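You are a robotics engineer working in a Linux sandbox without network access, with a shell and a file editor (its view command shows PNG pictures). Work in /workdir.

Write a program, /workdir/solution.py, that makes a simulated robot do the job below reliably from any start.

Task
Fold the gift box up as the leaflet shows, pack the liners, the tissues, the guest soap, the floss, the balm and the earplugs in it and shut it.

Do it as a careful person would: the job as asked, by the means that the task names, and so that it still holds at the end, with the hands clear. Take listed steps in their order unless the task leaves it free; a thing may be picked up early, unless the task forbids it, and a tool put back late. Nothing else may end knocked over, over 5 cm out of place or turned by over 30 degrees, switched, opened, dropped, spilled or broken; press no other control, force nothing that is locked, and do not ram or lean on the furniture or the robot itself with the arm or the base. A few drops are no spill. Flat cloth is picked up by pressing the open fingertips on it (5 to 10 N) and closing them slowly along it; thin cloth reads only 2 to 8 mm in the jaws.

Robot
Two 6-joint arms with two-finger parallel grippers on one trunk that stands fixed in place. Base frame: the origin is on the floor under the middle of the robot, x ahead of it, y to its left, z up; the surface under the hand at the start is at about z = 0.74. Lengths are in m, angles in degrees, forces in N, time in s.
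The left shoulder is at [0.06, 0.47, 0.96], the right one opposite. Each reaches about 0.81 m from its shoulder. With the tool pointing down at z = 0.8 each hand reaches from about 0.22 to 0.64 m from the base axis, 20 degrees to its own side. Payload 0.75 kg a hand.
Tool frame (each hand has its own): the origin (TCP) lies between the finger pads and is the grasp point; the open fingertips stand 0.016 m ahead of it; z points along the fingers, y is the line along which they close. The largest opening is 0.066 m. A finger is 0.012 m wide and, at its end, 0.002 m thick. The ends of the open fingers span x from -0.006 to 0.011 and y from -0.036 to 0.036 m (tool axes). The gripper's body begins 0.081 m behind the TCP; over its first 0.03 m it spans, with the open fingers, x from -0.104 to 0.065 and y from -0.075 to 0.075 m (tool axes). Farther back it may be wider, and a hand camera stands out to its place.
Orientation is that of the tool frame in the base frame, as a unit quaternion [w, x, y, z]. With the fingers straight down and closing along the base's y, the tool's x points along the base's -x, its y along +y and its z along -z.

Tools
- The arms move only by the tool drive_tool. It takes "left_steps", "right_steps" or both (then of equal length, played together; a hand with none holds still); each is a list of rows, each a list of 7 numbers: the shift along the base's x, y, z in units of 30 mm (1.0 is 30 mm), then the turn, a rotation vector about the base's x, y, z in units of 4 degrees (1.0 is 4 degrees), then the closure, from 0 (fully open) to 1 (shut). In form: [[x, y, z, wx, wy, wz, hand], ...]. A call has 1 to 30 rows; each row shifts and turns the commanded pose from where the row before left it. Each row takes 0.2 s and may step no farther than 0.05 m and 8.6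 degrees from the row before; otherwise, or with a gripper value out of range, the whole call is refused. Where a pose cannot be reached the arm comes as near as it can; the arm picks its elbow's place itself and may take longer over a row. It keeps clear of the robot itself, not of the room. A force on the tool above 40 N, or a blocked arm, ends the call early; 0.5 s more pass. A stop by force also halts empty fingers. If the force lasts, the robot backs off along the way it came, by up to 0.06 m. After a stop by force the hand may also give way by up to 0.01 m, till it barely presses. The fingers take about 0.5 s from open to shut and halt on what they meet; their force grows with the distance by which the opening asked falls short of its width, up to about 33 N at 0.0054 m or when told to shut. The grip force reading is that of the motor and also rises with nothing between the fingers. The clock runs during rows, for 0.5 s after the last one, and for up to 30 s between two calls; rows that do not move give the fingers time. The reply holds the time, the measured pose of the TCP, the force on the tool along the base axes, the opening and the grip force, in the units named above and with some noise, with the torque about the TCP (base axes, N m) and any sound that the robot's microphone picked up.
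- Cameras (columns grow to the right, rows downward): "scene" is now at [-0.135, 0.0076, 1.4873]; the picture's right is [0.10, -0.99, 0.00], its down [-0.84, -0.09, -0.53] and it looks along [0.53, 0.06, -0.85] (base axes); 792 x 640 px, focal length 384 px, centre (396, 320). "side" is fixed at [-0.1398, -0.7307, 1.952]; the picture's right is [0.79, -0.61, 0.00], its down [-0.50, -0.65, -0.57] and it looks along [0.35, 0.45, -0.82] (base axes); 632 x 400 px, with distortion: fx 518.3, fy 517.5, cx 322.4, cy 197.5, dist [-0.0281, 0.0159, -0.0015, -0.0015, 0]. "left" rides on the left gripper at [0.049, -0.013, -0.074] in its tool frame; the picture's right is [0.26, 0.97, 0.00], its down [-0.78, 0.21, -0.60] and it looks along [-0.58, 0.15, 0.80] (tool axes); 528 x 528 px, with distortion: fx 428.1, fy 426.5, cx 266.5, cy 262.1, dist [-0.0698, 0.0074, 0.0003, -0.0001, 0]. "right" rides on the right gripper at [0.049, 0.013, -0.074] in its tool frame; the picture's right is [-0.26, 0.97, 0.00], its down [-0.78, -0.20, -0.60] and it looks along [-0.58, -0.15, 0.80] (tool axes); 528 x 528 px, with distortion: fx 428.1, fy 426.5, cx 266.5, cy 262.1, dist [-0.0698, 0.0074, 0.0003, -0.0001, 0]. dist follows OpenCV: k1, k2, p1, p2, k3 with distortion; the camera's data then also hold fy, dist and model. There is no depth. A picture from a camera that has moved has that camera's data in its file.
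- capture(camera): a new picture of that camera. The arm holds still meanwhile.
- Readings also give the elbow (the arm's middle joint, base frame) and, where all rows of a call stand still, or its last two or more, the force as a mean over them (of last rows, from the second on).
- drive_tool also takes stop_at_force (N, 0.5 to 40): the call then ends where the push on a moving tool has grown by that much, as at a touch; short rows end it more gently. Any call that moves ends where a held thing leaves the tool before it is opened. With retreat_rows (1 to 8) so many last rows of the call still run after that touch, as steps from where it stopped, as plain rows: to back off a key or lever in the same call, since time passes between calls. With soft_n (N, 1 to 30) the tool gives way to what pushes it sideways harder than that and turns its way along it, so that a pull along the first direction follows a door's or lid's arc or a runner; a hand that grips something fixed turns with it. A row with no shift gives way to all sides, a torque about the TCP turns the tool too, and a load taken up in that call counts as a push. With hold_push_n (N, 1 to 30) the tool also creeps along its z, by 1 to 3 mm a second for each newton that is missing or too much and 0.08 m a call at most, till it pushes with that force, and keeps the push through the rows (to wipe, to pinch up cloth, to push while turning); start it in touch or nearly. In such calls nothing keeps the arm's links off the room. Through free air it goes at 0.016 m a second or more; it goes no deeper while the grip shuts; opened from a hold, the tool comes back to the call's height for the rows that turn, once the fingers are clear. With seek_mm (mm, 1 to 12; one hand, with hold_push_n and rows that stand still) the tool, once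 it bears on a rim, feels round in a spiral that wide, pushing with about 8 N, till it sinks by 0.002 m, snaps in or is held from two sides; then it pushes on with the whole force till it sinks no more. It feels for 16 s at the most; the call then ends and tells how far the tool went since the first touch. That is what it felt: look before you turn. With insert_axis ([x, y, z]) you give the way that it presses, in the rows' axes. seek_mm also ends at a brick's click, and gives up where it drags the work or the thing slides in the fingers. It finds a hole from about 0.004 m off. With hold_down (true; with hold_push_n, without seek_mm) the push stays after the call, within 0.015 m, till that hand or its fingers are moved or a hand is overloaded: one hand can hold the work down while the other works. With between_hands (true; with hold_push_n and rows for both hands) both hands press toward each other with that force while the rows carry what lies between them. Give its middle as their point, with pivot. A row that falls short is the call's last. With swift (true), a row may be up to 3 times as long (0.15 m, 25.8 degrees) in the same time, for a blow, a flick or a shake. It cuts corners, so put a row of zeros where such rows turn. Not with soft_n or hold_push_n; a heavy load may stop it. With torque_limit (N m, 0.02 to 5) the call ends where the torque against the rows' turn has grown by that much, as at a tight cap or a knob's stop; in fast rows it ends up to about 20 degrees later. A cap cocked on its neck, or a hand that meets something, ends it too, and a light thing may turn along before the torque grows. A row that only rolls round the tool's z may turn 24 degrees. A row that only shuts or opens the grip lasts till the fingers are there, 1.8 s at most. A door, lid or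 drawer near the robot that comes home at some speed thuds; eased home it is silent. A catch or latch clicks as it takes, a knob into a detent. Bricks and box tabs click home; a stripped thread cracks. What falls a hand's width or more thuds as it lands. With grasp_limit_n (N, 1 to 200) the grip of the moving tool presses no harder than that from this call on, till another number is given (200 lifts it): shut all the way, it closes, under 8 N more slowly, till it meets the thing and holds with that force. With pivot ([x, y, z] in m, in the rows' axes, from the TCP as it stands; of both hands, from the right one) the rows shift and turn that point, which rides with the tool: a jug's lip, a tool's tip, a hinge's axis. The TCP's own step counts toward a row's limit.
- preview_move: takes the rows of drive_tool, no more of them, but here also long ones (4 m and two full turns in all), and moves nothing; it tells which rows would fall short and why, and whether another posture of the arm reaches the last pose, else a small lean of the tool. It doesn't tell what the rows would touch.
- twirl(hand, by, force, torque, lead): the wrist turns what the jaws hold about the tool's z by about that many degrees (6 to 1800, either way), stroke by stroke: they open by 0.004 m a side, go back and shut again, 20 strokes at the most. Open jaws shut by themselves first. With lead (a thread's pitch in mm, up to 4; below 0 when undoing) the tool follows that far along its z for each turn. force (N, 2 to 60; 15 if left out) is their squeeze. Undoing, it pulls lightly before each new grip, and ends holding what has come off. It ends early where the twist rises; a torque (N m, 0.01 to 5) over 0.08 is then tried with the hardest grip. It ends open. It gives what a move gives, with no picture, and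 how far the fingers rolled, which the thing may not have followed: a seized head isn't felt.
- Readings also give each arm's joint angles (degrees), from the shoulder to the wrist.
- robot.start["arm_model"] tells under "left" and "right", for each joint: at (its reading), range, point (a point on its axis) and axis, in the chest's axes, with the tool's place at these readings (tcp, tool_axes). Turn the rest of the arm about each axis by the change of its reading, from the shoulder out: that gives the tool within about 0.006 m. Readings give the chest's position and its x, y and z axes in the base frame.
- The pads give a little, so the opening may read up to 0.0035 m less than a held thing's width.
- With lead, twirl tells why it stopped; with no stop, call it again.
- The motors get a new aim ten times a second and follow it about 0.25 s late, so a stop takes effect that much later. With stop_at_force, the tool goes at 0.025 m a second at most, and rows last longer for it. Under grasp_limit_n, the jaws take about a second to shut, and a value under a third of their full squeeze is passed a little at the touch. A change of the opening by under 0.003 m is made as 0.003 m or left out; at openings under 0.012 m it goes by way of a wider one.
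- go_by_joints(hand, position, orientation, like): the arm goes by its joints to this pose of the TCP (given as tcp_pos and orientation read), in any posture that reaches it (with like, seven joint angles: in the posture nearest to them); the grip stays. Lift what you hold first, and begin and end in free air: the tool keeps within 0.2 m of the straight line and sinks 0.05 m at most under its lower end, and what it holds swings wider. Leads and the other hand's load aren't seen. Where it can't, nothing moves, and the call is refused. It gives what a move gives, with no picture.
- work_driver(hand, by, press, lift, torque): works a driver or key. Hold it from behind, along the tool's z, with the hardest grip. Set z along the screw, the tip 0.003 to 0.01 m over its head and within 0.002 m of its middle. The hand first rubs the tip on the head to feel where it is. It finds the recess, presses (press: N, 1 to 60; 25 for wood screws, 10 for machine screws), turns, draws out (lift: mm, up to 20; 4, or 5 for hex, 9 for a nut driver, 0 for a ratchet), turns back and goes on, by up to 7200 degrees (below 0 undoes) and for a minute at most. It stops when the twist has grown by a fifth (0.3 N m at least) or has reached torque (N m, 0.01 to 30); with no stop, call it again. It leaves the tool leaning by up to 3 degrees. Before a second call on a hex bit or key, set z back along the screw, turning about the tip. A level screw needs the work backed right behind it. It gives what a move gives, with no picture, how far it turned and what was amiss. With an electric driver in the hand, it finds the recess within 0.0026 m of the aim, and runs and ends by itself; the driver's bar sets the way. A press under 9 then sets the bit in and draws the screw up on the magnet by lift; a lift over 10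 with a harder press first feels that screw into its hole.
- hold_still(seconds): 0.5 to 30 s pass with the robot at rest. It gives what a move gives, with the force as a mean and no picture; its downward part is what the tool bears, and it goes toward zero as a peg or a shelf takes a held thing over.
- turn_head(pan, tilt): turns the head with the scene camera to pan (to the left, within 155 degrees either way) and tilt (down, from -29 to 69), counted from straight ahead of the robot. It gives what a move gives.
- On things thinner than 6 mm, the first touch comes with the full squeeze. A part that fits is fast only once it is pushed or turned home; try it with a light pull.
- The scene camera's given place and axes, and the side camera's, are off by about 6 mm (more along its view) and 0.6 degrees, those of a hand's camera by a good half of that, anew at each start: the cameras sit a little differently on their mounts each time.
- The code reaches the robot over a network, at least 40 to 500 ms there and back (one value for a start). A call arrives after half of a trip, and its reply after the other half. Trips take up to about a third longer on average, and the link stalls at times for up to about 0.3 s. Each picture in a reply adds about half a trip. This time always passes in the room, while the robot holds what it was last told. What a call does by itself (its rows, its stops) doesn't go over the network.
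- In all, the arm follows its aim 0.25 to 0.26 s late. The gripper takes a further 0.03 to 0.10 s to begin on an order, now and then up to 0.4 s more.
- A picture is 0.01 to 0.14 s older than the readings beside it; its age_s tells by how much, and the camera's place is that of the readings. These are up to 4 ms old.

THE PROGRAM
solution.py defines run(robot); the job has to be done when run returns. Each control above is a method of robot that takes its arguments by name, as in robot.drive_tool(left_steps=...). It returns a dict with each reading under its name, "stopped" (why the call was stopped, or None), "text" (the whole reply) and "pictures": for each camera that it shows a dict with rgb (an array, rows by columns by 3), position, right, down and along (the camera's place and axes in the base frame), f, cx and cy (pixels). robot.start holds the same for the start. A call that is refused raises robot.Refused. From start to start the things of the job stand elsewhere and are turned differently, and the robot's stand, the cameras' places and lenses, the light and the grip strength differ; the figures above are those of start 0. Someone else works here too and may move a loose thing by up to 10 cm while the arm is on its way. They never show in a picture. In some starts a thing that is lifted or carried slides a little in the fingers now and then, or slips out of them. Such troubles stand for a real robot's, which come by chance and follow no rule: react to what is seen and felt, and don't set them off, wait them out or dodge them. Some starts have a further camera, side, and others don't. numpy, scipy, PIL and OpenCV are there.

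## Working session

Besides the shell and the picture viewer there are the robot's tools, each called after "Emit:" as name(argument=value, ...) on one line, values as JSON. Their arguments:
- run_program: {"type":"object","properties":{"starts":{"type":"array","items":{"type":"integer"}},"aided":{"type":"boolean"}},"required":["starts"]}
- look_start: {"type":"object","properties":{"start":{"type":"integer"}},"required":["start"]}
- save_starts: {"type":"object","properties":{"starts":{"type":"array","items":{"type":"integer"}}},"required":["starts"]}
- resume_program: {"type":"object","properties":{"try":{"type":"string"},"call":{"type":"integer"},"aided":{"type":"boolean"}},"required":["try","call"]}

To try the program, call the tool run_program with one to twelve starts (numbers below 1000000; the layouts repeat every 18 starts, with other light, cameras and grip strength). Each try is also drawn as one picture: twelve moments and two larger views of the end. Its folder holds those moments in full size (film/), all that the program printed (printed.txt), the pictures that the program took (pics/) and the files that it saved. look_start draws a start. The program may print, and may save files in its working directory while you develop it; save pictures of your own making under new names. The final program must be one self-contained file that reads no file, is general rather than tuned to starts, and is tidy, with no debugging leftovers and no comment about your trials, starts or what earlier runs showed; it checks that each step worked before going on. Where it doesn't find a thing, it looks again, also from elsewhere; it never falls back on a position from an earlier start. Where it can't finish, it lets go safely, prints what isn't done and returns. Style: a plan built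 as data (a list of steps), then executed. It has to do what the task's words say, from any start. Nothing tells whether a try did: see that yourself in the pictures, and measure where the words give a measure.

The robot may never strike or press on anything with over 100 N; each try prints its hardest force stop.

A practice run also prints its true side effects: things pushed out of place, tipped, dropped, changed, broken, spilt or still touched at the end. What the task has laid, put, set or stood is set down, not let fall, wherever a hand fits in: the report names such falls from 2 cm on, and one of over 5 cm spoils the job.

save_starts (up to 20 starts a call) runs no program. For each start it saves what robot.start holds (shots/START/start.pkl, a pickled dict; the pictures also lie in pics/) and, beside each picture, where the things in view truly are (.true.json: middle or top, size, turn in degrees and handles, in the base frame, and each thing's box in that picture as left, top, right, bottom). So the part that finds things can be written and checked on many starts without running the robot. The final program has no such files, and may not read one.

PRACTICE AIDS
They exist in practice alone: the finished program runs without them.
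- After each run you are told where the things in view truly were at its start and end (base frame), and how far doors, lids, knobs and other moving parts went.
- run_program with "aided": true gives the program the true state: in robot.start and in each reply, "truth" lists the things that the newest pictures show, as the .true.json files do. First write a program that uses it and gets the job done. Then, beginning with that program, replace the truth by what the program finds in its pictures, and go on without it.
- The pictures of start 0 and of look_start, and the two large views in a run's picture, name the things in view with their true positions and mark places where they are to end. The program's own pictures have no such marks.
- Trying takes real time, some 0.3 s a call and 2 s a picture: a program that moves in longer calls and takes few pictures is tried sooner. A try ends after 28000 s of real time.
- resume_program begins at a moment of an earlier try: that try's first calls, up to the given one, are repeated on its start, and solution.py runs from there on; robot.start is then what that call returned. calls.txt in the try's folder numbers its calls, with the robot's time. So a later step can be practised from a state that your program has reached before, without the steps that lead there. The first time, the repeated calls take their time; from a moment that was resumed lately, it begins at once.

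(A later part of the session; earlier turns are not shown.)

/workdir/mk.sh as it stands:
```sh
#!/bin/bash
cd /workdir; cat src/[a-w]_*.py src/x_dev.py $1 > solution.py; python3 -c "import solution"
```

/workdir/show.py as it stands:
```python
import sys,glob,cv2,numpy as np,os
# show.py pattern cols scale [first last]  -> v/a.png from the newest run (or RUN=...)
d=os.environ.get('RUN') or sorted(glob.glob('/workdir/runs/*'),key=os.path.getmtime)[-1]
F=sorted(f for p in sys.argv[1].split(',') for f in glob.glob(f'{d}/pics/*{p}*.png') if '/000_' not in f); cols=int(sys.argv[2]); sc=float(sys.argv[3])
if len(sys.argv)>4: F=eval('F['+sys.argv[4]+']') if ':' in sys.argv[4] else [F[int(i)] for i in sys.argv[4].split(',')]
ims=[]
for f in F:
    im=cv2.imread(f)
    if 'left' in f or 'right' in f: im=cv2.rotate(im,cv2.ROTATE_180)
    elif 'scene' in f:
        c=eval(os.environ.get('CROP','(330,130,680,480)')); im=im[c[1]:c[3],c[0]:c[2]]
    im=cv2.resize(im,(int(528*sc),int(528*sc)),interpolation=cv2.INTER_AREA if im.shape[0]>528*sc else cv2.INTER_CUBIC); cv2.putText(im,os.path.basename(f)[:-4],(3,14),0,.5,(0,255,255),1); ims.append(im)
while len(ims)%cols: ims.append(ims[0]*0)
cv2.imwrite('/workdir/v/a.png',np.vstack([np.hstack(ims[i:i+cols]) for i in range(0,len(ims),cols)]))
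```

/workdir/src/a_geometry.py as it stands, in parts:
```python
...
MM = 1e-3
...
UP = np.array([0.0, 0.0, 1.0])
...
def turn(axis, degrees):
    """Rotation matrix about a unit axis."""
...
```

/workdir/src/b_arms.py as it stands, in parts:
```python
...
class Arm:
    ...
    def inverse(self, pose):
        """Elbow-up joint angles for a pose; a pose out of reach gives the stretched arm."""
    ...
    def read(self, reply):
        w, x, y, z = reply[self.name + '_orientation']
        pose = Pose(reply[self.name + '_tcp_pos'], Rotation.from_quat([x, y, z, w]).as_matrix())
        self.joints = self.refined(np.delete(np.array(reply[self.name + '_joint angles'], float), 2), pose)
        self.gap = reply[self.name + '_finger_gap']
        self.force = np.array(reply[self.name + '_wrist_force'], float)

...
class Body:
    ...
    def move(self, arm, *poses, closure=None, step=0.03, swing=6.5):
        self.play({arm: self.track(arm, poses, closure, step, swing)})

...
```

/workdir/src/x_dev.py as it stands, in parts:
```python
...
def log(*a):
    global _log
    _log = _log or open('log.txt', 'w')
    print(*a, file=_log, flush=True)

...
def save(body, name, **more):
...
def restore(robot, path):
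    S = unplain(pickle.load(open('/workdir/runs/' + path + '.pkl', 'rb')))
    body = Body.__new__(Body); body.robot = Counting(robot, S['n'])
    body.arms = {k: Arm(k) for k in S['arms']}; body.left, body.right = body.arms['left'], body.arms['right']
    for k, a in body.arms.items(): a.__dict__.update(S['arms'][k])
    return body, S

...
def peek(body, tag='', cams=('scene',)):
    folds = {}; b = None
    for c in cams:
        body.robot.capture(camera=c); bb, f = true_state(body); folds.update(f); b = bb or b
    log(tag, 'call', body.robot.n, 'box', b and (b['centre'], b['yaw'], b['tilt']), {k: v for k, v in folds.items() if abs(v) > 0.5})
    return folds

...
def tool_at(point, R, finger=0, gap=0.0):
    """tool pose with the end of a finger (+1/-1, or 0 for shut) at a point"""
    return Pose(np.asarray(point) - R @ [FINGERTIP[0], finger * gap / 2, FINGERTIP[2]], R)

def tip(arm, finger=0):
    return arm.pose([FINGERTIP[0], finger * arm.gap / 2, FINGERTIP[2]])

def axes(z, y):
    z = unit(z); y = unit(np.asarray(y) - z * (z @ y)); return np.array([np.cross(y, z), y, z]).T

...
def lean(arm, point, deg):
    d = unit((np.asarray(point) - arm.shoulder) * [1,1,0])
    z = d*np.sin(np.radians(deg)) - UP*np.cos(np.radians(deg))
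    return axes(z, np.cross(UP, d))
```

Emit:
resume_program(try="006_start16", call=46, aided=true)

```text
start 16: the program ran to its end; ended at 86 s after 18 calls; force stops 0; side effects: care box is still touched; picture: runs/010_start16/film.png
truly, at the start (base frame, m): gift box middle [0.339, -0.138, 0.741], turned -178.0 degrees; liners middle [0.446, 0.136, 0.757], turned -178.0 degrees; gift box inside top [0.339, -0.139, 0.743], turned -178.0 degrees; tissues middle [0.365, 0.212, 0.757], turned -174.0 degrees; guest soap middle [0.444, 0.214, 0.754], turned 178.0 degrees; floss middle [0.29, 0.132, 0.752], turned 87.0 degrees; balm middle [0.368, 0.134, 0.753], turned 102.0 degrees; earplugs middle [0.288, 0.21, 0.756], turned -176.0 degrees; gift box front wall middle [0.336, -0.036, 0.741], turned to -0.0 degrees (shut 90.0, open 0.0); gift box wall top middle [0.336, -0.008, 0.741], turned to -0.0 degrees (shut 90.0, open 0.0); gift box inner wall middle [0.335, 0.02, 0.741], turned to -0.0 degrees (shut 90.0, open 0.0); gift box left front ear middle [0.463, -0.032, 0.741], turned to -0.0 degrees (shut 90.0, open 0.0); goods tray middle [0.367, 0.173, 0.746], turned 92.0 degrees; gift box right front ear middle [0.21, -0.039, 0.741], turned to -0.0 degrees (shut 90.0, open 0.0); gift box left side middle [0.466, -0.134, 0.741], turned to 0.0 degrees (shut 90.0, open 0.0); gift box right side middle [0.213, -0.141, 0.741], turned to 0.0 degrees (shut 90.0, open 0.0)
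truly, at the end (base frame, m): gift box middle [0.342, -0.13, 0.741], turned -179.0 degrees; liners middle [0.446, 0.136, 0.757], turned -178.0 degrees; gift box inside top [0.342, -0.132, 0.743], turned -179.0 degrees; tissues middle [0.365, 0.212, 0.757], turned -174.0 degrees; floss middle [0.29, 0.132, 0.752], turned 87.0 degrees; balm middle [0.368, 0.134, 0.753], turned 102.0 degrees; earplugs middle [0.288, 0.21, 0.756], turned -176.0 degrees; gift box front wall middle [0.34, -0.029, 0.742], turned to 0.1 degrees (shut 90.0, open 0.0); gift box lid flap middle [0.348, -0.421, 0.742], turned to 0.0 degrees (shut 90.0, open 0.0); gift box wall top middle [0.34, 0.0, 0.742], turned to -0.0 degrees (shut 90.0, open 0.0); gift box lid middle [0.346, -0.329, 0.742], turned to -0.0 degrees (shut 90.0, open 0.0); gift box inner wall middle [0.339, 0.028, 0.742], turned to -0.0 degrees (shut 90.0, open 0.0); gift box right side middle [0.216, -0.133, 0.742], turned to 0.2 degrees (shut 90.0, open 0.0); gift box right front ear middle [0.214, -0.03, 0.742], turned to 0.0 degrees (shut 90.0, open 0.0); gift box back wall middle [0.344, -0.232, 0.742], turned to 0.0 degrees (shut 90.0, open 0.0); gift box left side middle [0.469, -0.128, 0.742], turned to 0.1 degrees (shut 90.0, open 0.0)
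truly, parts that move: gift box front wall turns from 90 (shut) to 0 (open) degrees: -0 at the start, -0 to 0.1 on the way, 0.1 at the end; gift box wall top turns from 90 (shut) to 0 (open) degrees: -0 at the start, -0 to -0 on the way, -0 at the end; gift box inner wall turns from 90 (shut) to 0 (open) degrees: -0 at the start, -0 to -0 on the way, -0 at the end; gift box left front ear turns from 90 (shut) to 0 (open) degrees: -0 at the start, -0 to -0 on the way, 0 at the end; gift box right front ear turns from 90 (shut) to 0 (open) degrees: -0 at the start, -0 to -0 on the way, 0 at the end; gift box left side turns from 90 (shut) to 0 (open) degrees: 0 at the start, 0 to 0.1 on the way, 0.1 at the end; gift box right side turns from 90 (shut) to 0 (open) degrees: 0 at the start, 0 to 0.2 on the way, 0.2 at the end; gift box lid flap turns from 90 (shut) to 0 (open) degrees: 0 at the start, 0 to 0 on the way, 0 at the end
```

```bash
cd /workdir && ./lg; python3 show.py right 3 0.7
```

```text
[62.6 52.  67.7  6.5 37.4 -0.8] 0.06916555494188115
hold [-11.1  46.5   4.1] [-7.8 12.9  9.7]
[-25.4  31.3 127.7  52.9  59.9 -73. ] 0.2843588277352233
down out [   0.1 -323.8    1.4] F [-13.3  -2.1  22.2] L [-10.7  45.6   4. ] [-3.7  8.4  8. ]
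     call 53 box ([0.341, -0.141, 0.741], -179.0, 0) {}
push out [   3.9 -314.8    1.7] F [ 5.1 -9.4  2.2] L [-10.6  45.3   4. ] [-4.7  8.3  8.6]
     call 55 box ([0.341, -0.142, 0.741], -178.0, 0) {}
push out [   4.8 -313.7    1.9] F [  5.  -17.2   2.8] L [-10.   45.6   3.9] [-4.3 10.2 12. ]
     call 57 box ([0.342, -0.141, 0.741], -178.0, 0) {}
push out [   7.7 -310.1    2.3] F [  6.1 -18.7   2.5] L [-8.6 45.8  4. ] [-2.8  8.7 10.8]
     call 59 box ([0.343, -0.137, 0.741], -178.0, 0) {}
lift10 out [   1.5 -299.4   10.8] F [ 5.5 -3.2 -6.7] L [-7.4 46.6  4.3] [-1.8  3.9  5.7]
     call 61 box ([0.342, -0.13, 0.741], -179.0, 0) {}
lift40 out [  -2.7 -284.9   40.6] F [ 7.1 -2.5 -7.7] L [-7.4 46.4  4.1] [-1.4  6.3  8.7]
     call 63 box ([0.342, -0.13, 0.741], -179.0, 0) {}
 call 64 box ([0.342, -0.13, 0.741], -179.0, 0) {}
```

View /workdir/v/a.png

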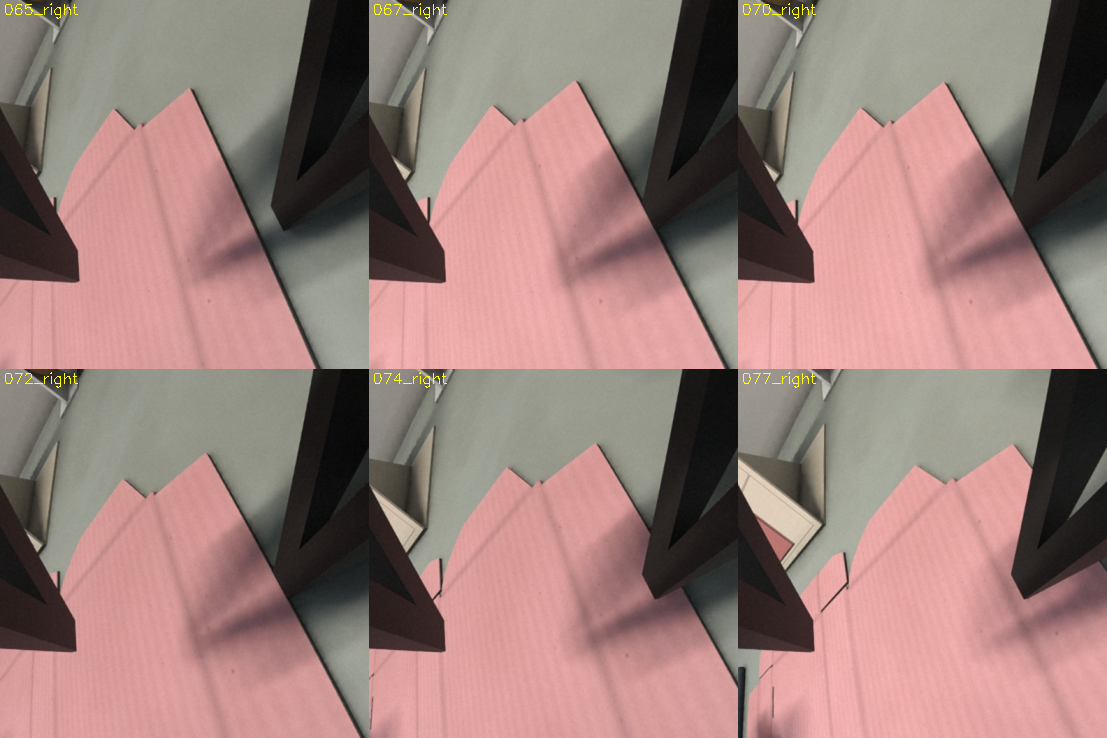

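```bash
cd /workdir && cat > exp.py <<'EOF'
def run(robot):
    body,S=restore(robot,'006_start16/cal'); blank=S['blank']; back=blank.inverse(); R=body.right; L=body.left
    H=blank([-0.01,0.0,0.003]); RL=lean(L,H,24)
    body.move(L,tool_at(H+UP*.08,RL),closure=1); body.move(L,tool_at(H+UP*.01,RL),step=.015); body.move(L,tool_at(H-UP*.010,RL),step=.004)
    log('hold',back(tip(L))/MM,L.force)
    out=blank.R[:,0]; along=blank.R[:,1]
    def P(x,z,tilt=8,gap=66):
        Rm=turn(along,tilt)@axes(-UP,out)
        return tool_at(blank([x*MM,-0.005,z*MM]),Rm,1,gap*MM)
    def st(tag,pic=True): 
        log(tag,'out',back(tip(R,1))/MM,'F',R.force,'L',back(tip(L))/MM,L.force)
        if pic: peek(body,'    ',('right',))
    body.move(R,P(160,80),closure=0); body.move(R,P(160,10),step=.015)
    body.move(R,P(160,-5),step=.004); st('down',1)
    body.move(R,P(150,-5),step=.003); st('push')
    body.move(R,P(144,-5),step=.003); st('push')
    for z in (-3,-1,1,3,5,7,10):
        body.move(R,P(143-(z+3)*.4,z),step=.003); st('z%d'%z)
    body.move(R,P(150,40)); peek(body)
EOF
./mk.sh exp.py
```

```text
(no output)
```

Emit:
resume_program(try="006_start16", call=46, aided=true)

```text
start 16: the program ran to its end; ended at 90 s after 27 calls; force stops 0; side effects: care box is still touched; picture: runs/011_start16/film.png
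truly, at the start (base frame, m): gift box middle [0.339, -0.138, 0.741], turned -178.0 degrees; liners middle [0.446, 0.136, 0.757], turned -178.0 degrees; gift box inside top [0.339, -0.139, 0.743], turned -178.0 degrees; tissues middle [0.365, 0.212, 0.757], turned -174.0 degrees; guest soap middle [0.444, 0.214, 0.754], turned 178.0 degrees; floss middle [0.29, 0.132, 0.752], turned 87.0 degrees; balm middle [0.368, 0.134, 0.753], turned 102.0 degrees; earplugs middle [0.288, 0.21, 0.756], turned -176.0 degrees; gift box front wall middle [0.336, -0.036, 0.741], turned to -0.0 degrees (shut 90.0, open 0.0); gift box wall top middle [0.336, -0.008, 0.741], turned to -0.0 degrees (shut 90.0, open 0.0); gift box inner wall middle [0.335, 0.02, 0.741], turned to -0.0 degrees (shut 90.0, open 0.0); gift box left front ear middle [0.463, -0.032, 0.741], turned to -0.0 degrees (shut 90.0, open 0.0); goods tray middle [0.367, 0.173, 0.746], turned 92.0 degrees; gift box right front ear middle [0.21, -0.039, 0.741], turned to -0.0 degrees (shut 90.0, open 0.0); gift box left side middle [0.466, -0.134, 0.741], turned to 0.0 degrees (shut 90.0, open 0.0); gift box right side middle [0.213, -0.141, 0.741], turned to 0.0 degrees (shut 90.0, open 0.0)
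truly, at the end (base frame, m): gift box middle [0.332, -0.146, 0.741], turned -179.0 degrees; liners middle [0.446, 0.136, 0.757], turned -178.0 degrees; gift box inside top [0.332, -0.148, 0.743], turned -179.0 degrees; guest soap middle [0.444, 0.214, 0.754], turned 178.0 degrees; floss middle [0.29, 0.132, 0.752], turned 87.0 degrees; balm middle [0.368, 0.134, 0.753], turned 102.0 degrees; earplugs middle [0.288, 0.21, 0.756], turned -176.0 degrees; gift box left side middle [0.459, -0.145, 0.741], turned to 0.0 degrees (shut 90.0, open 0.0); gift box front wall middle [0.331, -0.044, 0.742], turned to 0.1 degrees (shut 90.0, open 0.0); gift box back wall middle [0.334, -0.248, 0.742], turned to 0.0 degrees (shut 90.0, open 0.0); gift box left back ear middle [0.46, -0.246, 0.742], turned to 0.0 degrees (shut 90.0, open 0.0); gift box right side middle [0.206, -0.148, 0.742], turned to 0.1 degrees (shut 90.0, open 0.0); gift box left front ear middle [0.458, -0.042, 0.742], turned to 0.0 degrees (shut 90.0, open 0.0); gift box wall top middle [0.331, -0.016, 0.742], turned to 0.0 degrees (shut 90.0, open 0.0); gift box right front ear middle [0.205, -0.045, 0.742], turned to 0.0 degrees (shut 90.0, open 0.0); gift box right back ear middle [0.207, -0.249, 0.742], turned to 0.0 degrees (shut 90.0, open 0.0)
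truly, parts that move: gift box front wall turns from 90 (shut) to 0 (open) degrees: -0 at the start, -0 to 0.1 on the way, 0.1 at the end; gift box wall top turns from 90 (shut) to 0 (open) degrees: -0 at the start, -0 to -0 on the way, 0 at the end; gift box inner wall turns from 90 (shut) to 0 (open) degrees: -0 at the start, -0 to -0 on the way, -0 at the end; gift box left front ear turns from 90 (shut) to 0 (open) degrees: -0 at the start, -0 to -0 on the way, 0 at the end; gift box right front ear turns from 90 (shut) to 0 (open) degrees: -0 at the start, -0 to -0 on the way, 0 at the end; gift box left side turns from 90 (shut) to 0 (open) degrees: 0 at the start, 0 to 11.8 on the way, 0 at the end; gift box right side turns from 90 (shut) to 0 (open) degrees: 0 at the start, 0 to 0.1 on the way, 0.1 at the end; gift box lid flap turns from 90 (shut) to 0 (open) degrees: 0 at the start, 0 to 0 on the way, 0 at the end
```

```bash
cd /workdir && ./lg; python3 show.py right 5 0.55
```

```text
hold [-9.2 -5.4  4. ] [-9.6 18.  12.8]
down out [158.3  -4.8  -0.1] F [-7.8 -6.7 10.2] L [-8.7 -6.7  4. ] [-4.9 10.9  8.2]
     call 53 box ([0.341, -0.142, 0.741], -178.0, 0) {}
push out [153.9  -4.6   0. ] F [16.8 10.9 -4.3] L [-8.9 -7.   4.1] [-4.8  8.6  9.5]
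     call 55 box ([0.341, -0.142, 0.741], -178.0, 0) {}
push out [150.7  -7.    0.8] F [18.6  9.5 -5.2] L [-11.   -8.1   4.3] [-5.2  6.2  9. ]
     call 57 box ([0.338, -0.143, 0.741], -179.0, 0) {}
z-3 out [149.1  -8.    1. ] F [16.3  6.4 -6.2] L [-12.2  -8.9   4. ] [-3.2  5.9 11.6]
     call 59 box ([0.336, -0.144, 0.741], -179.0, 0) {'side+': 1.1}
z-1 out [148.   -8.6   2.3] F [18.3  8.1 -7.1] L [-13.1  -9.1   3.8] [-3.5  5.8  8.9]
     call 61 box ([0.335, -0.144, 0.741], -179.0, 0) {'side+': 2.4}
z1 out [147.4  -8.8   4.2] F [18.1  9.  -6.7] L [-13.7  -9.4   4. ] [-4.6  5.4  9.4]
     call 63 box ([0.335, -0.145, 0.741], -179.0, 0) {'side+': 4.4}
z3 out [146.8  -9.1   6.4] F [17.8  8.9 -8.1] L [-14.1  -9.7   4.1] [-4.9  4.1  9.9]
     call 65 box ([0.334, -0.145, 0.741], -179.0, 0) {'side+': 7.0}
z5 out [146.3  -9.7   7.3] F [18.9  7.8 -7.6] L [-14.8  -9.8   4. ] [-3.9  4.9  9.8]
     call 67 box ([0.334, -0.145, 0.741], -179.0, 0) {'side+': 8.0}
z7 out [145.5 -10.2   8.8] F [18.6  8.9 -8.2] L [-15.4 -10.1   4. ] [-4.2  4.   9.5]
     call 69 box ([0.333, -0.146, 0.741], -179.0, 0) {'side+': 9.7}
z10 out [144.7 -10.4  10.3] F [19.3  8.7 -8.4] L [-15.6 -10.6   4.2] [-4.8  4.6  9.9]
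     call 71 box ([0.333, -0.146, 0.741], -179.0, 0) {'side+': 11.8}
 call 73 box ([0.332, -0.146, 0.741], -179.0, 0) {}
```

View /workdir/v/a.png

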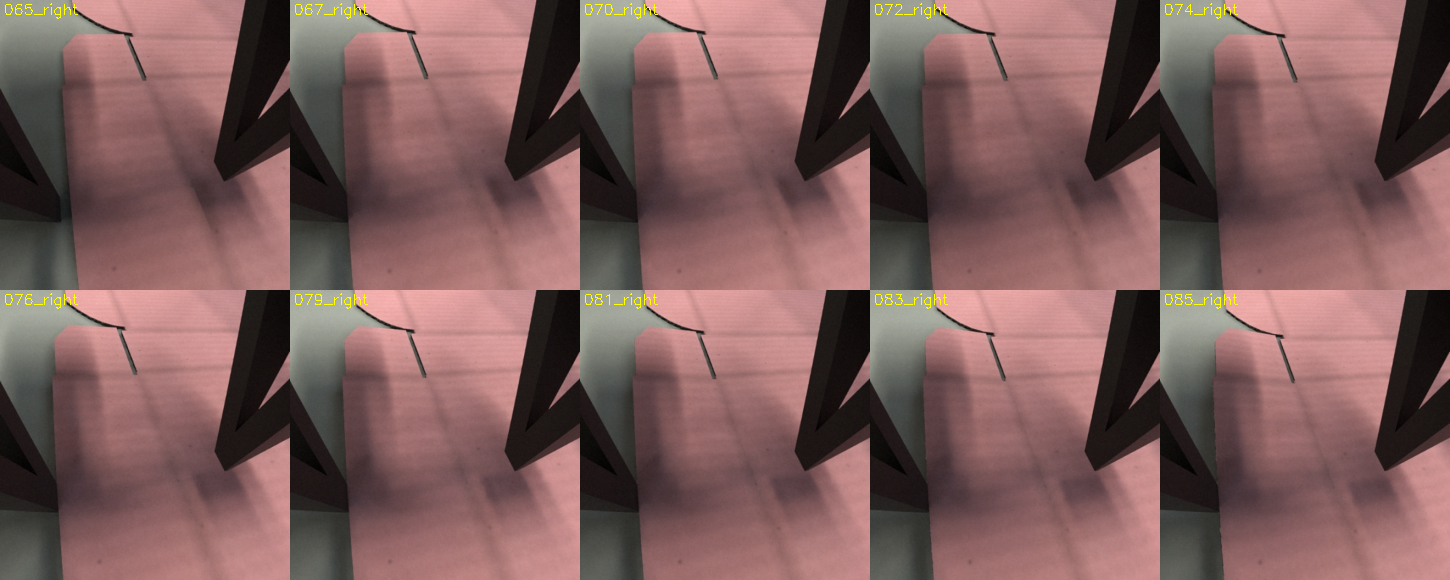

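```bash
cd /workdir && cat > exp.py <<'EOF'
def run(robot):
    body,S=restore(robot,'006_start16/cal'); blank=S['blank']; back=blank.inverse(); R=body.right; L=body.left
    H=blank([-0.04,0.0,0.003]); RL=lean(L,H,24)
    body.move(L,tool_at(H+UP*.08,RL),closure=1); body.move(L,tool_at(H+UP*.01,RL),step=.015); body.move(L,tool_at(H-UP*.010,RL),step=.004)
    log('hold',back(tip(L))/MM,L.force)
    out=blank.R[:,0]; along=blank.R[:,1]
    def P(x,z,tilt=8,gap=66):
        Rm=turn(along,tilt)@axes(-UP,out)
        return tool_at(blank([x*MM,-0.005,z*MM]),Rm,1,gap*MM)
    def st(tag,pic=True): 
        log(tag,'out',back(tip(R,1))/MM,'F',R.force,'L',back(tip(L))/MM,L.force)
        if pic: peek(body,'    ',('right',))
    body.move(R,P(160,80),closure=0); body.move(R,P(160,10),step=.015)
    body.move(R,P(160,-5),step=.004); 
    body.move(R,P(144,-5),step=.003); st('push',0)
    body.move(R,P(143,-1),P(140,10),P(136,18),step=.002); st('z18')
    body.move(R,P(128,22),step=.003); st('x128')
    body.move(R,P(118,28),step=.003); st('x118')
    body.move(R,P(150,10),step=.006); st('release')
    for x,z in ((100,35),(88,35),(78,30),(66,24),(56,16)):
        body.move(R,P(125,25),P(x,z),step=.008); st('in%d'%x)
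        body.move(R,P(135,z),step=.012); st('release')
    body.robot.hold_still(seconds=15); st('later')
EOF
./mk.sh exp.py
```

```text
(no output)
```

Emit:
resume_program(try="006_start16", call=46, aided=true)

```text
start 16: the program ran to its end; ended at 127 s after 37 calls; force stops 0; side effects: care box is still touched; picture: runs/012_start16/film.png
truly, at the start (base frame, m): gift box middle [0.339, -0.138, 0.741], turned -178.0 degrees; liners middle [0.446, 0.136, 0.757], turned -178.0 degrees; gift box inside top [0.339, -0.139, 0.743], turned -178.0 degrees; tissues middle [0.365, 0.212, 0.757], turned -174.0 degrees; guest soap middle [0.444, 0.214, 0.754], turned 178.0 degrees; floss middle [0.29, 0.132, 0.752], turned 87.0 degrees; balm middle [0.368, 0.134, 0.753], turned 102.0 degrees; earplugs middle [0.288, 0.21, 0.756], turned -176.0 degrees; gift box front wall middle [0.336, -0.036, 0.741], turned to -0.0 degrees (shut 90.0, open 0.0); gift box wall top middle [0.336, -0.008, 0.741], turned to -0.0 degrees (shut 90.0, open 0.0); gift box inner wall middle [0.335, 0.02, 0.741], turned to -0.0 degrees (shut 90.0, open 0.0); gift box left front ear middle [0.463, -0.032, 0.741], turned to -0.0 degrees (shut 90.0, open 0.0); goods tray middle [0.367, 0.173, 0.746], turned 92.0 degrees; gift box right front ear middle [0.21, -0.039, 0.741], turned to -0.0 degrees (shut 90.0, open 0.0); gift box left side middle [0.466, -0.134, 0.741], turned to 0.0 degrees (shut 90.0, open 0.0); gift box right side middle [0.213, -0.141, 0.741], turned to 0.0 degrees (shut 90.0, open 0.0)
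truly, at the end (base frame, m): gift box middle [0.334, -0.146, 0.741], turned -179.0 degrees; liners middle [0.446, 0.136, 0.757], turned -178.0 degrees; gift box inside top [0.334, -0.148, 0.743], turned -179.0 degrees; guest soap middle [0.444, 0.214, 0.754], turned 178.0 degrees; floss middle [0.29, 0.132, 0.752], turned 87.0 degrees; balm middle [0.368, 0.134, 0.753], turned 102.0 degrees; earplugs middle [0.288, 0.21, 0.756], turned -176.0 degrees; gift box left side middle [0.461, -0.145, 0.742], turned to 0.1 degrees (shut 90.0, open 0.0); gift box right side middle [0.208, -0.148, 0.742], turned to 0.2 degrees (shut 90.0, open 0.0); gift box left back ear middle [0.462, -0.247, 0.742], turned to 0.0 degrees (shut 90.0, open 0.0); gift box front wall middle [0.333, -0.045, 0.742], turned to 0.0 degrees (shut 90.0, open 0.0); gift box left front ear middle [0.46, -0.043, 0.742], turned to -0.0 degrees (shut 90.0, open 0.0); gift box back wall middle [0.335, -0.248, 0.741], turned to 0.0 degrees (shut 90.0, open 0.0); gift box right front ear middle [0.207, -0.045, 0.742], turned to -0.0 degrees (shut 90.0, open 0.0); gift box wall top middle [0.333, -0.016, 0.742], turned to -0.0 degrees (shut 90.0, open 0.0); gift box right back ear middle [0.209, -0.249, 0.742], turned to 0.0 degrees (shut 90.0, open 0.0)
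truly, parts that move: gift box front wall turns from 90 (shut) to 0 (open) degrees: -0 at the start, -0 to -0 on the way, 0 at the end; gift box wall top turns from 90 (shut) to 0 (open) degrees: -0 at the start, -0 to -0 on the way, -0 at the end; gift box inner wall turns from 90 (shut) to 0 (open) degrees: -0 at the start, -0 to -0 on the way, -0 at the end; gift box left front ear turns from 90 (shut) to 0 (open) degrees: -0 at the start, -0 to -0 on the way, -0 at the end; gift box right front ear turns from 90 (shut) to 0 (open) degrees: -0 at the start, -0 to -0 on the way, -0 at the end; gift box left side turns from 90 (shut) to 0 (open) degrees: 0 at the start, 0 to 0.1 on the way, 0.1 at the end; gift box right side turns from 90 (shut) to 0 (open) degrees: 0 at the start, 0 to 0.2 on the way, 0.2 at the end; gift box lid flap turns from 90 (shut) to 0 (open) degrees: 0 at the start, 0 to 0 on the way, 0 at the end
```

```bash
cd /workdir && ./lg; python3 show.py right 5 0.55
```

```text
hold [-40.9  -5.7   4. ] [-7.6 15.3 11.3]
push out [150.5  -7.    0.1] F [18.7  9.5 -5.3] L [-42.8  -7.8   4. ] [-4.3  7.8  9.3]
z18 out [135.6  -5.3  19.4] F [13.3  8.4 -6.4] L [-46.9 -10.1   4.2] [-4.4  5.1  9. ]
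     call 55 box ([0.333, -0.146, 0.741], -179.0, 0) {}
x128 out [127.4  -4.9  23.8] F [13.4  9.5 -3.5] L [-46.8 -10.1   4.1] [-4.2  4.1  9.1]
     call 57 box ([0.333, -0.146, 0.741], -179.0, 0) {}
x118 out [117.9  -4.   29.2] F [11.9  8.7 -5. ] L [-46.7 -10.2   4.1] [-4.3  4.4  9.7]
     call 59 box ([0.334, -0.146, 0.741], -179.0, 0) {}
release out [148.   -5.7   9.7] F [-13.7  -9.5   2.1] L [-46.7 -10.2   4.1] [-3.9  4.6 10.3]
     call 61 box ([0.334, -0.146, 0.741], -179.0, 0) {}
in100 out [99.4 -4.7 36.3] F [12.6  9.3 -5.3] L [-46.6 -10.3   4.1] [-4.2  4.2 10.4]
     call 63 box ([0.334, -0.146, 0.741], -179.0, 0) {}
release out [133.4  -6.2  34.4] F [-12.3  -9.4   1.6] L [-46.5 -10.3   4.1] [-4.2  3.1  9.6]
     call 65 box ([0.334, -0.146, 0.741], -179.0, 0) {}
in88 out [88.  -5.5 36.2] F [11.   9.3 -4.6] L [-46.6 -10.1   3.9] [-3.2  3.   9.6]
     call 67 box ([0.334, -0.146, 0.741], -179.0, 0) {}
release out [134.6  -7.7  33.7] F [-11.8  -9.3   2.1] L [-46.6 -10.1   3.9] [-3.5  2.4 10.1]
     call 69 box ([0.334, -0.146, 0.741], -179.0, 0) {}
in78 out [78.2 -5.  30.4] F [11.7  9.3 -4.4] L [-46.5 -10.2   3.9] [-3.8  2.5 10.4]
     call 71 box ([0.334, -0.146, 0.741], -179.0, 0) {}
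release out [134.6  -7.7  30.1] F [-11.6  -9.7   2.5] L [-46.4 -10.2   3.9] [-3.7  2.9  9.8]
     call 73 box ([0.334, -0.146, 0.741], -179.0, 0) {}
in66 out [71.4 -6.8 24.9] F [17.7  9.5 -5.1] L [-46.7 -10.4   4. ] [-4.6  3.  10.1]
     call 75 box ([0.334, -0.146, 0.741], -179.0, 0) {}
release out [134.7  -6.7  22.8] F [-11.8  -8.5   1.9] L [-42.5  -9.6   4.4] [-1.7  1.7  8.8]
     call 77 box ([0.335, -0.146, 0.741], -179.0, 0) {}
in56 out [60.5 -6.3 17.8] F [15.  10.1 -5.6] L [-43.   -9.8   4.3] [-1.7  2.   9. ]
     call 79 box ([0.334, -0.146, 0.741], -179.0, 0) {}
release out [134.3  -6.7  15. ] F [-12.2  -8.1   2.2] L [-42.9  -9.9   4.3] [-1.9  1.3  9. ]
     call 81 box ([0.334, -0.146, 0.741], -179.0, 0) {}
later out [134.3  -6.7  15. ] F [-12.2  -8.1   2.2] L [-42.9  -9.9   4.3] [-1.9  1.3  9. ]
     call 83 box ([0.334, -0.146, 0.741], -179.0, 0) {}
```

View /workdir/v/a.png

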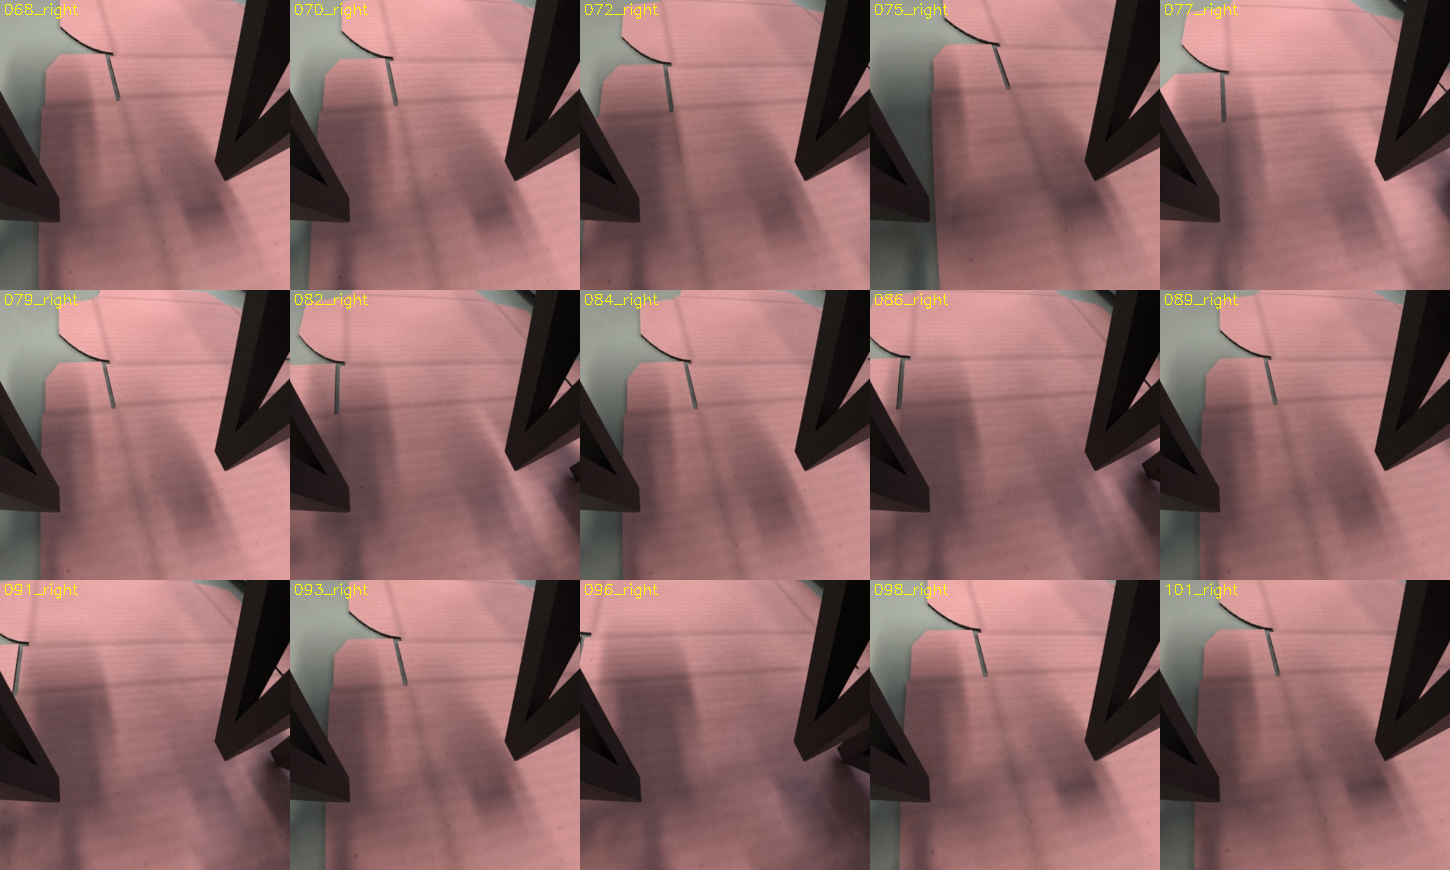

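```bash
cd /workdir && cat > exp.py <<'EOF'
def run(robot):
    body,S=restore(robot,'006_start16/cal'); blank=S['blank']; back=blank.inverse(); R=body.right; L=body.left
    H=blank([-0.04,0.0,0.003]); RL=lean(L,H,24)
    body.move(L,tool_at(H+UP*.08,RL),closure=1); body.move(L,tool_at(H+UP*.01,RL),step=.015); body.move(L,tool_at(H-UP*.010,RL),step=.004)
    log('hold',back(tip(L))/MM,L.force)
    out=blank.R[:,0]; along=blank.R[:,1]
    def P(x,z,tilt=8,gap=66):
        Rm=turn(along,tilt)@axes(-UP,out)
        return tool_at(blank([x*MM,-0.005,z*MM]),Rm,1,gap*MM)
    def st(tag,pic=True): 
        log(tag,'out',back(tip(R,1))/MM,'F',R.force,'L',back(tip(L))/MM,L.force)
        if pic: peek(body,'    ',('right',))
    body.move(R,P(160,80),closure=0); body.move(R,P(160,10),step=.015)
    body.move(R,P(160,-5),step=.004); 
    body.move(R,P(144,-5),step=.003); st('push',0); save(body,'push',blank=blank)
    for a in (0,3,6,10,14,18,22,26,30,35,40,50,60):
        c,s=np.cos(np.radians(a)),np.sin(np.radians(a))
        body.move(R,P(101.5-9+51*c,51*s-1),step=.002); st('a%d'%a)
    body.move(R,P(150,20)); st('rel')
EOF
./mk.sh exp.py
```

```text
(no output)
```

Emit:
resume_program(try="006_start16", call=46, aided=true)

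```text
start 16: the program ran to its end; ended at 99 s after 35 calls; force stops 0; side effects: care box is still touched; picture: runs/013_start16/film.png
truly, at the start (base frame, m): gift box middle [0.339, -0.138, 0.741], turned -178.0 degrees; liners middle [0.446, 0.136, 0.757], turned -178.0 degrees; gift box inside top [0.339, -0.139, 0.743], turned -178.0 degrees; tissues middle [0.365, 0.212, 0.757], turned -174.0 degrees; guest soap middle [0.444, 0.214, 0.754], turned 178.0 degrees; floss middle [0.29, 0.132, 0.752], turned 87.0 degrees; balm middle [0.368, 0.134, 0.753], turned 102.0 degrees; earplugs middle [0.288, 0.21, 0.756], turned -176.0 degrees; gift box front wall middle [0.336, -0.036, 0.741], turned to -0.0 degrees (shut 90.0, open 0.0); gift box wall top middle [0.336, -0.008, 0.741], turned to -0.0 degrees (shut 90.0, open 0.0); gift box inner wall middle [0.335, 0.02, 0.741], turned to -0.0 degrees (shut 90.0, open 0.0); gift box left front ear middle [0.463, -0.032, 0.741], turned to -0.0 degrees (shut 90.0, open 0.0); goods tray middle [0.367, 0.173, 0.746], turned 92.0 degrees; gift box right front ear middle [0.21, -0.039, 0.741], turned to -0.0 degrees (shut 90.0, open 0.0); gift box left side middle [0.466, -0.134, 0.741], turned to 0.0 degrees (shut 90.0, open 0.0); gift box right side middle [0.213, -0.141, 0.741], turned to 0.0 degrees (shut 90.0, open 0.0)
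truly, at the end (base frame, m): gift box middle [0.335, -0.145, 0.741], turned -179.0 degrees; liners middle [0.446, 0.136, 0.757], turned -178.0 degrees; gift box inside top [0.335, -0.147, 0.743], turned -179.0 degrees; guest soap middle [0.444, 0.214, 0.754], turned 178.0 degrees; floss middle [0.29, 0.132, 0.752], turned 87.0 degrees; balm middle [0.368, 0.134, 0.753], turned 102.0 degrees; earplugs middle [0.288, 0.21, 0.756], turned -176.0 degrees; gift box left side middle [0.462, -0.143, 0.741], turned to 0.0 degrees (shut 90.0, open 0.0); gift box right side middle [0.209, -0.147, 0.742], turned to 0.0 degrees (shut 90.0, open 0.0); gift box left back ear middle [0.464, -0.244, 0.742], turned to 0.0 degrees (shut 90.0, open 0.0); gift box front wall middle [0.334, -0.043, 0.741], turned to 0.0 degrees (shut 90.0, open 0.0); gift box left front ear middle [0.46, -0.04, 0.742], turned to 0.0 degrees (shut 90.0, open 0.0); gift box back wall middle [0.337, -0.247, 0.741], turned to 0.0 degrees (shut 90.0, open 0.0); gift box right front ear middle [0.207, -0.045, 0.742], turned to 0.0 degrees (shut 90.0, open 0.0); gift box right back ear middle [0.211, -0.248, 0.742], turned to 0.0 degrees (shut 90.0, open 0.0); gift box wall top middle [0.333, -0.015, 0.742], turned to 0.0 degrees (shut 90.0, open 0.0)
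truly, parts that move: gift box front wall turns from 90 (shut) to 0 (open) degrees: -0 at the start, -0 to -0 on the way, 0 at the end; gift box wall top turns from 90 (shut) to 0 (open) degrees: -0 at the start, -0 to -0 on the way, 0 at the end; gift box inner wall turns from 90 (shut) to 0 (open) degrees: -0 at the start, -0 to -0 on the way, -0 at the end; gift box left front ear turns from 90 (shut) to 0 (open) degrees: -0 at the start, -0 to -0 on the way, 0 at the end; gift box right front ear turns from 90 (shut) to 0 (open) degrees: -0 at the start, -0 to -0 on the way, 0 at the end; gift box left side turns from 90 (shut) to 0 (open) degrees: 0 at the start, 0 to 8.9 on the way, 0 at the end; gift box right side turns from 90 (shut) to 0 (open) degrees: 0 at the start, 0 to 0 on the way, 0 at the end; gift box lid flap turns from 90 (shut) to 0 (open) degrees: 0 at the start, 0 to 0 on the way, 0 at the end
```

```bash
cd /workdir && ./lg
```

```text
hold [-40.9  -6.    3.9] [-7.8 15.8 12. ]
push out [150.9  -7.4   0.2] F [18.7  9.7 -5.6] L [-42.7  -8.1   3.9] [-5.4  7.4  9.7]
saved push at call 53
a0 out [148.6  -8.8   2.4] F [15.9  7.4 -6.7] L [-44.3  -9.    4. ] [-4.6  7.5  9.3]
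     call 55 box ([0.336, -0.144, 0.741], -179.0, 0) {'side+': 2.4}
a3 out [147.9  -9.3   3.4] F [13.3  4.6 -8.2] L [-45.1  -9.9   3.9] [-4.1  5.3 10.1]
     call 57 box ([0.335, -0.144, 0.741], -179.0, 0) {'side+': 3.3}
a6 out [147.8  -9.4   5.5] F [15.2  6.2 -8.6] L [-45.1  -9.9   3.9] [-5.   7.  10.4]
     call 59 box ([0.335, -0.145, 0.741], -179.0, 0) {'side+': 6.1}
a10 out [147.4  -9.4   8.1] F [17.4  8.7 -8.2] L [-45.2 -10.    3.9] [-5.9  6.3  9.9]
     call 61 box ([0.335, -0.145, 0.741], -179.0, 0) {'side+': 8.9}
a14 out [141.9  -4.6  12.9] F [12.7 10.5 -6.1] L [-45.2 -10.1   3.9] [-3.6  5.5  9.5]
     call 63 box ([0.335, -0.145, 0.741], -179.0, 0) {}
a18 out [141.   -5.2  15.9] F [12.1  9.6 -5.9] L [-45.1 -10.1   3.9] [-3.8  4.5  9.5]
     call 65 box ([0.335, -0.145, 0.741], -179.0, 0) {}
a22 out [139.8  -5.2  19.1] F [13.   8.1 -5.6] L [-45.1 -10.2   3.9] [-3.5  4.4  9.9]
     call 67 box ([0.335, -0.145, 0.741], -179.0, 0) {}
a26 out [139.   -5.1  22. ] F [12.4  9.1 -6.2] L [-45.1 -10.2   3.9] [-3.8  4.7 10.4]
     call 69 box ([0.335, -0.145, 0.741], -179.0, 0) {}
a30 out [136.9  -6.   24.5] F [10.4  8.3 -5.2] L [-45.1 -10.3   3.9] [-3.3  4.   9.4]
     call 71 box ([0.335, -0.145, 0.741], -179.0, 0) {}
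a35 out [134.   -6.1  29.7] F [13.4  8.7 -5.6] L [-45.1 -10.4   3.9] [-4.3  4.2 10.7]
     call 73 box ([0.335, -0.145, 0.741], -179.0, 0) {}
a40 out [131.   -5.5  32.6] F [12.9  9.4 -4.9] L [-45.  -10.4   3.9] [-3.1  4.4 10.4]
     call 75 box ([0.335, -0.145, 0.741], -179.0, 0) {}
a50 out [125.5  -4.4  38.9] F [13.3 11.3 -4.6] L [-45.  -10.4   3.9] [-3.7  5.   9.2]
     call 77 box ([0.335, -0.145, 0.741], -179.0, 0) {}
a60 out [117.8  -4.3  43.9] F [13.3 10.4 -4.4] L [-45.  -10.5   3.9] [-3.   3.9  9.5]
     call 79 box ([0.335, -0.145, 0.741], -179.0, 0) {}
rel out [150.3  -7.1  20.1] F [-11.9  -9.4   2.1] L [-44.9 -10.5   3.9] [-3.4  2.9 10. ]
     call 81 box ([0.335, -0.145, 0.741], -179.0, 0) {}
```

```bash
cd /workdir && python3 - <<'EOF'
import re
s=open('src/x_dev.py').read()
s+='''
def record(body):
    with open('rec.txt', 'a') as f:
        for a in body.arms.values():
            print(a.side, *a.inverse(a.told), *a.joints, *a.force, *body.reply[a.name + '_moment'], *a.drift, file=f)
'''
open('src/x_dev.py','w').write(s)
EOF
cat > exp.py <<'EOF'
def run(robot):
    body,S=restore(robot,'006_start16/cal'); blank=S['blank']; back=blank.inverse(); R=body.right; L=body.left
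    out=blank.R[:,0]; along=blank.R[:,1]
    H=blank([0.03,0.06,0.003]); RL=lean(L,H,30)
    body.move(L,tool_at(H+UP*.08,RL),closure=1); record(body); body.move(L,tool_at(H+UP*.01,RL),step=.015); record(body); body.move(L,tool_at(H-UP*.016,RL),step=.004); record(body)
    log('hold',back(tip(L))/MM,L.force)
    def P(x,z,tilt=8,gap=66,y=-10):
        Rm=turn(along,tilt)@axes(-UP,out)
        return tool_at(blank([x*MM,y*MM,z*MM]),Rm,1,gap*MM)
    def st(tag,pic=True): 
        record(body)
        log(tag,'out',back(tip(R,1))/MM,'F',R.force,'L',back(tip(L))/MM,L.force)
        if pic: peek(body,'    ',('right',))
    body.move(R,P(160,80),closure=0); record(body); body.move(R,P(160,10),step=.015); record(body)
    body.move(R,P(160,-8),step=.004); record(body)
    body.move(R,P(144,-8),step=.003); st('push',0)
    body.move(R,P(131,-9,y=-2),step=.003); st('push',1); save(body,'push',blank=blank)
    for a in (0,6,12,18,24,30,40,50,60,70):
        c,s=np.cos(np.radians(a)),np.sin(np.radians(a))
        body.move(R,P(101.5+29*c,(51-21*s)*s-4,y=-2),step=.002); st('a%d'%a)
    body.move(R,P(150,20)); st('rel')
EOF
./mk.sh exp.py
```

```text
(no output)
```

Emit:
resume_program(try="006_start16", call=46, aided=true)

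```text
start 16: the program ran to its end; ended at 97 s after 31 calls; force stops 0; side effects: care box is still touched; picture: runs/014_start16/film.png
truly, at the start (base frame, m): gift box middle [0.339, -0.138, 0.741], turned -178.0 degrees; liners middle [0.446, 0.136, 0.757], turned -178.0 degrees; gift box inside top [0.339, -0.139, 0.743], turned -178.0 degrees; tissues middle [0.365, 0.212, 0.757], turned -174.0 degrees; guest soap middle [0.444, 0.214, 0.754], turned 178.0 degrees; floss middle [0.29, 0.132, 0.752], turned 87.0 degrees; balm middle [0.368, 0.134, 0.753], turned 102.0 degrees; earplugs middle [0.288, 0.21, 0.756], turned -176.0 degrees; gift box front wall middle [0.336, -0.036, 0.741], turned to -0.0 degrees (shut 90.0, open 0.0); gift box wall top middle [0.336, -0.008, 0.741], turned to -0.0 degrees (shut 90.0, open 0.0); gift box inner wall middle [0.335, 0.02, 0.741], turned to -0.0 degrees (shut 90.0, open 0.0); gift box left front ear middle [0.463, -0.032, 0.741], turned to -0.0 degrees (shut 90.0, open 0.0); goods tray middle [0.367, 0.173, 0.746], turned 92.0 degrees; gift box right front ear middle [0.21, -0.039, 0.741], turned to -0.0 degrees (shut 90.0, open 0.0); gift box left side middle [0.466, -0.134, 0.741], turned to 0.0 degrees (shut 90.0, open 0.0); gift box right side middle [0.213, -0.141, 0.741], turned to 0.0 degrees (shut 90.0, open 0.0)
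truly, at the end (base frame, m): gift box middle [0.334, -0.146, 0.741], turned 179.0 degrees; gift box inside top [0.334, -0.148, 0.743], turned 179.0 degrees; tissues middle [0.365, 0.212, 0.757], turned -174.0 degrees; guest soap middle [0.444, 0.214, 0.754], turned 178.0 degrees; floss middle [0.29, 0.132, 0.752], turned 87.0 degrees; balm middle [0.368, 0.134, 0.753], turned 102.0 degrees; earplugs middle [0.288, 0.21, 0.756], turned -176.0 degrees; gift box left side middle [0.46, -0.148, 0.744], turned to 6.0 degrees (shut 90.0, open 0.0); gift box front wall middle [0.335, -0.044, 0.742], turned to 0.0 degrees (shut 90.0, open 0.0); gift box wall top middle [0.336, -0.016, 0.742], turned to -0.0 degrees (shut 90.0, open 0.0); gift box inner wall middle [0.336, 0.012, 0.742], turned to -0.0 degrees (shut 90.0, open 0.0); gift box left back ear middle [0.458, -0.249, 0.744], turned to 0.0 degrees (shut 90.0, open 0.0); gift box left front ear middle [0.462, -0.045, 0.744], turned to 0.0 degrees (shut 90.0, open 0.0); gift box right front ear middle [0.209, -0.041, 0.742], turned to 0.0 degrees (shut 90.0, open 0.0); gift box back wall middle [0.332, -0.248, 0.741], turned to 0.0 degrees (shut 90.0, open 0.0); gift box right side middle [0.207, -0.144, 0.742], turned to 0.0 degrees (shut 90.0, open 0.0)
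truly, parts that move: gift box front wall turns from 90 (shut) to 0 (open) degrees: -0 at the start, -0 to -0 on the way, 0 at the end; gift box wall top turns from 90 (shut) to 0 (open) degrees: -0 at the start, -0 to -0 on the way, -0 at the end; gift box inner wall turns from 90 (shut) to 0 (open) degrees: -0 at the start, -0 to -0 on the way, -0 at the end; gift box left front ear turns from 90 (shut) to 0 (open) degrees: -0 at the start, -0 to -0 on the way, 0 at the end; gift box right front ear turns from 90 (shut) to 0 (open) degrees: -0 at the start, -0 to -0 on the way, 0 at the end; gift box left side turns from 90 (shut) to 0 (open) degrees: 0 at the start, 0 to 21.3 on the way, 6 at the end; gift box right side turns from 90 (shut) to 0 (open) degrees: 0 at the start, 0 to 0 on the way, 0 at the end; gift box lid flap turns from 90 (shut) to 0 (open) degrees: 0 at the start, 0 to 0 on the way, 0 at the end
```

```bash
cd /workdir && ./lg
```

```text
hold [32.3 51.2  4.5] [-8.2 11.7 15.9]
push out [153.1 -11.7   0.1] F [19.1  9.3 -3.8] L [31.9 49.6  4.7] [-5.2  6.  13.2]
push out [149.3 -14.4   0.1] F [22.9  4.6 -3.3] L [30.1 48.5  4.7] [-5.8  8.  14.2]
     call 55 box ([0.337, -0.145, 0.741], 180.0, 0) {}
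saved push at call 55
a0 out [147.1 -15.7   1.2] F [20.4  1.  -7.3] L [28.5 47.2  4.6] [-6.6  6.8 15.4]
     call 57 box ([0.335, -0.145, 0.741], 179.0, 0) {'side+': 0.8}
a6 out [146.  -16.9   4.2] F [17.9  1.6 -6.8] L [27.6 47.3  4.7] [-7.   6.4 14.7]
     call 59 box ([0.334, -0.146, 0.741], 179.0, 0) {'side+': 4.9}
a12 out [145.6 -16.9   7.3] F [19.3  1.9 -7.2] L [27.6 47.2  4.7] [-6.9  6.5 15.3]
     call 61 box ([0.334, -0.146, 0.741], 179.0, 0) {'side+': 8.7}
a18 out [144.8 -16.8  11.6] F [21.4  3.9 -8.4] L [27.5 47.2  4.7] [-7.8  7.6 16.6]
     call 63 box ([0.334, -0.146, 0.741], 179.0, 0) {'side+': 13.5}
a24 out [144.2 -17.   14.6] F [21.8  3.9 -6.8] L [27.5 47.2  4.7] [-6.5  6.3 15.3]
     call 65 box ([0.334, -0.146, 0.741], 179.0, 0) {'side+': 17.0}
a30 out [142.9 -16.8  18.2] F [19.5  3.1 -6.7] L [27.5 47.1  4.7] [-6.2  6.2 15.4]
     call 67 box ([0.334, -0.146, 0.741], 179.0, 0) {'side+': 21.3}
a40 out [126.5  -1.9  22.8] F [10.7  8.9 -5.1] L [27.6 47.1  4.7] [-6.   4.8 13.1]
     call 69 box ([0.334, -0.146, 0.741], 179.0, 0) {'side+': 6.0}
a50 out [121.6  -1.4  23.4] F [13.1  9.2 -4.6] L [27.6 47.   4.7] [-5.4  5.8 14.2]
     call 71 box ([0.334, -0.146, 0.741], 179.0, 0) {'side+': 6.0}
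a60 out [117.3  -0.9  25.5] F [13.4 10.2 -4.2] L [27.7 47.   4.7] [-5.6  5.1 13. ]
     call 73 box ([0.334, -0.146, 0.741], 179.0, 0) {'side+': 6.0}
a70 out [112.9  -1.9  25.3] F [13.2  9.5 -3.4] L [27.6 46.9  4.7] [-4.7  4.7 14.4]
     call 75 box ([0.334, -0.146, 0.741], 179.0, 0) {'side+': 6.0}
rel out [150.9 -11.3  18.9] F [-12.3  -8.7   2.4] L [27.7 46.8  4.7] [-5.5  4.  13. ]
     call 77 box ([0.334, -0.146, 0.741], 179.0, 0) {'side+': 6.0}
```

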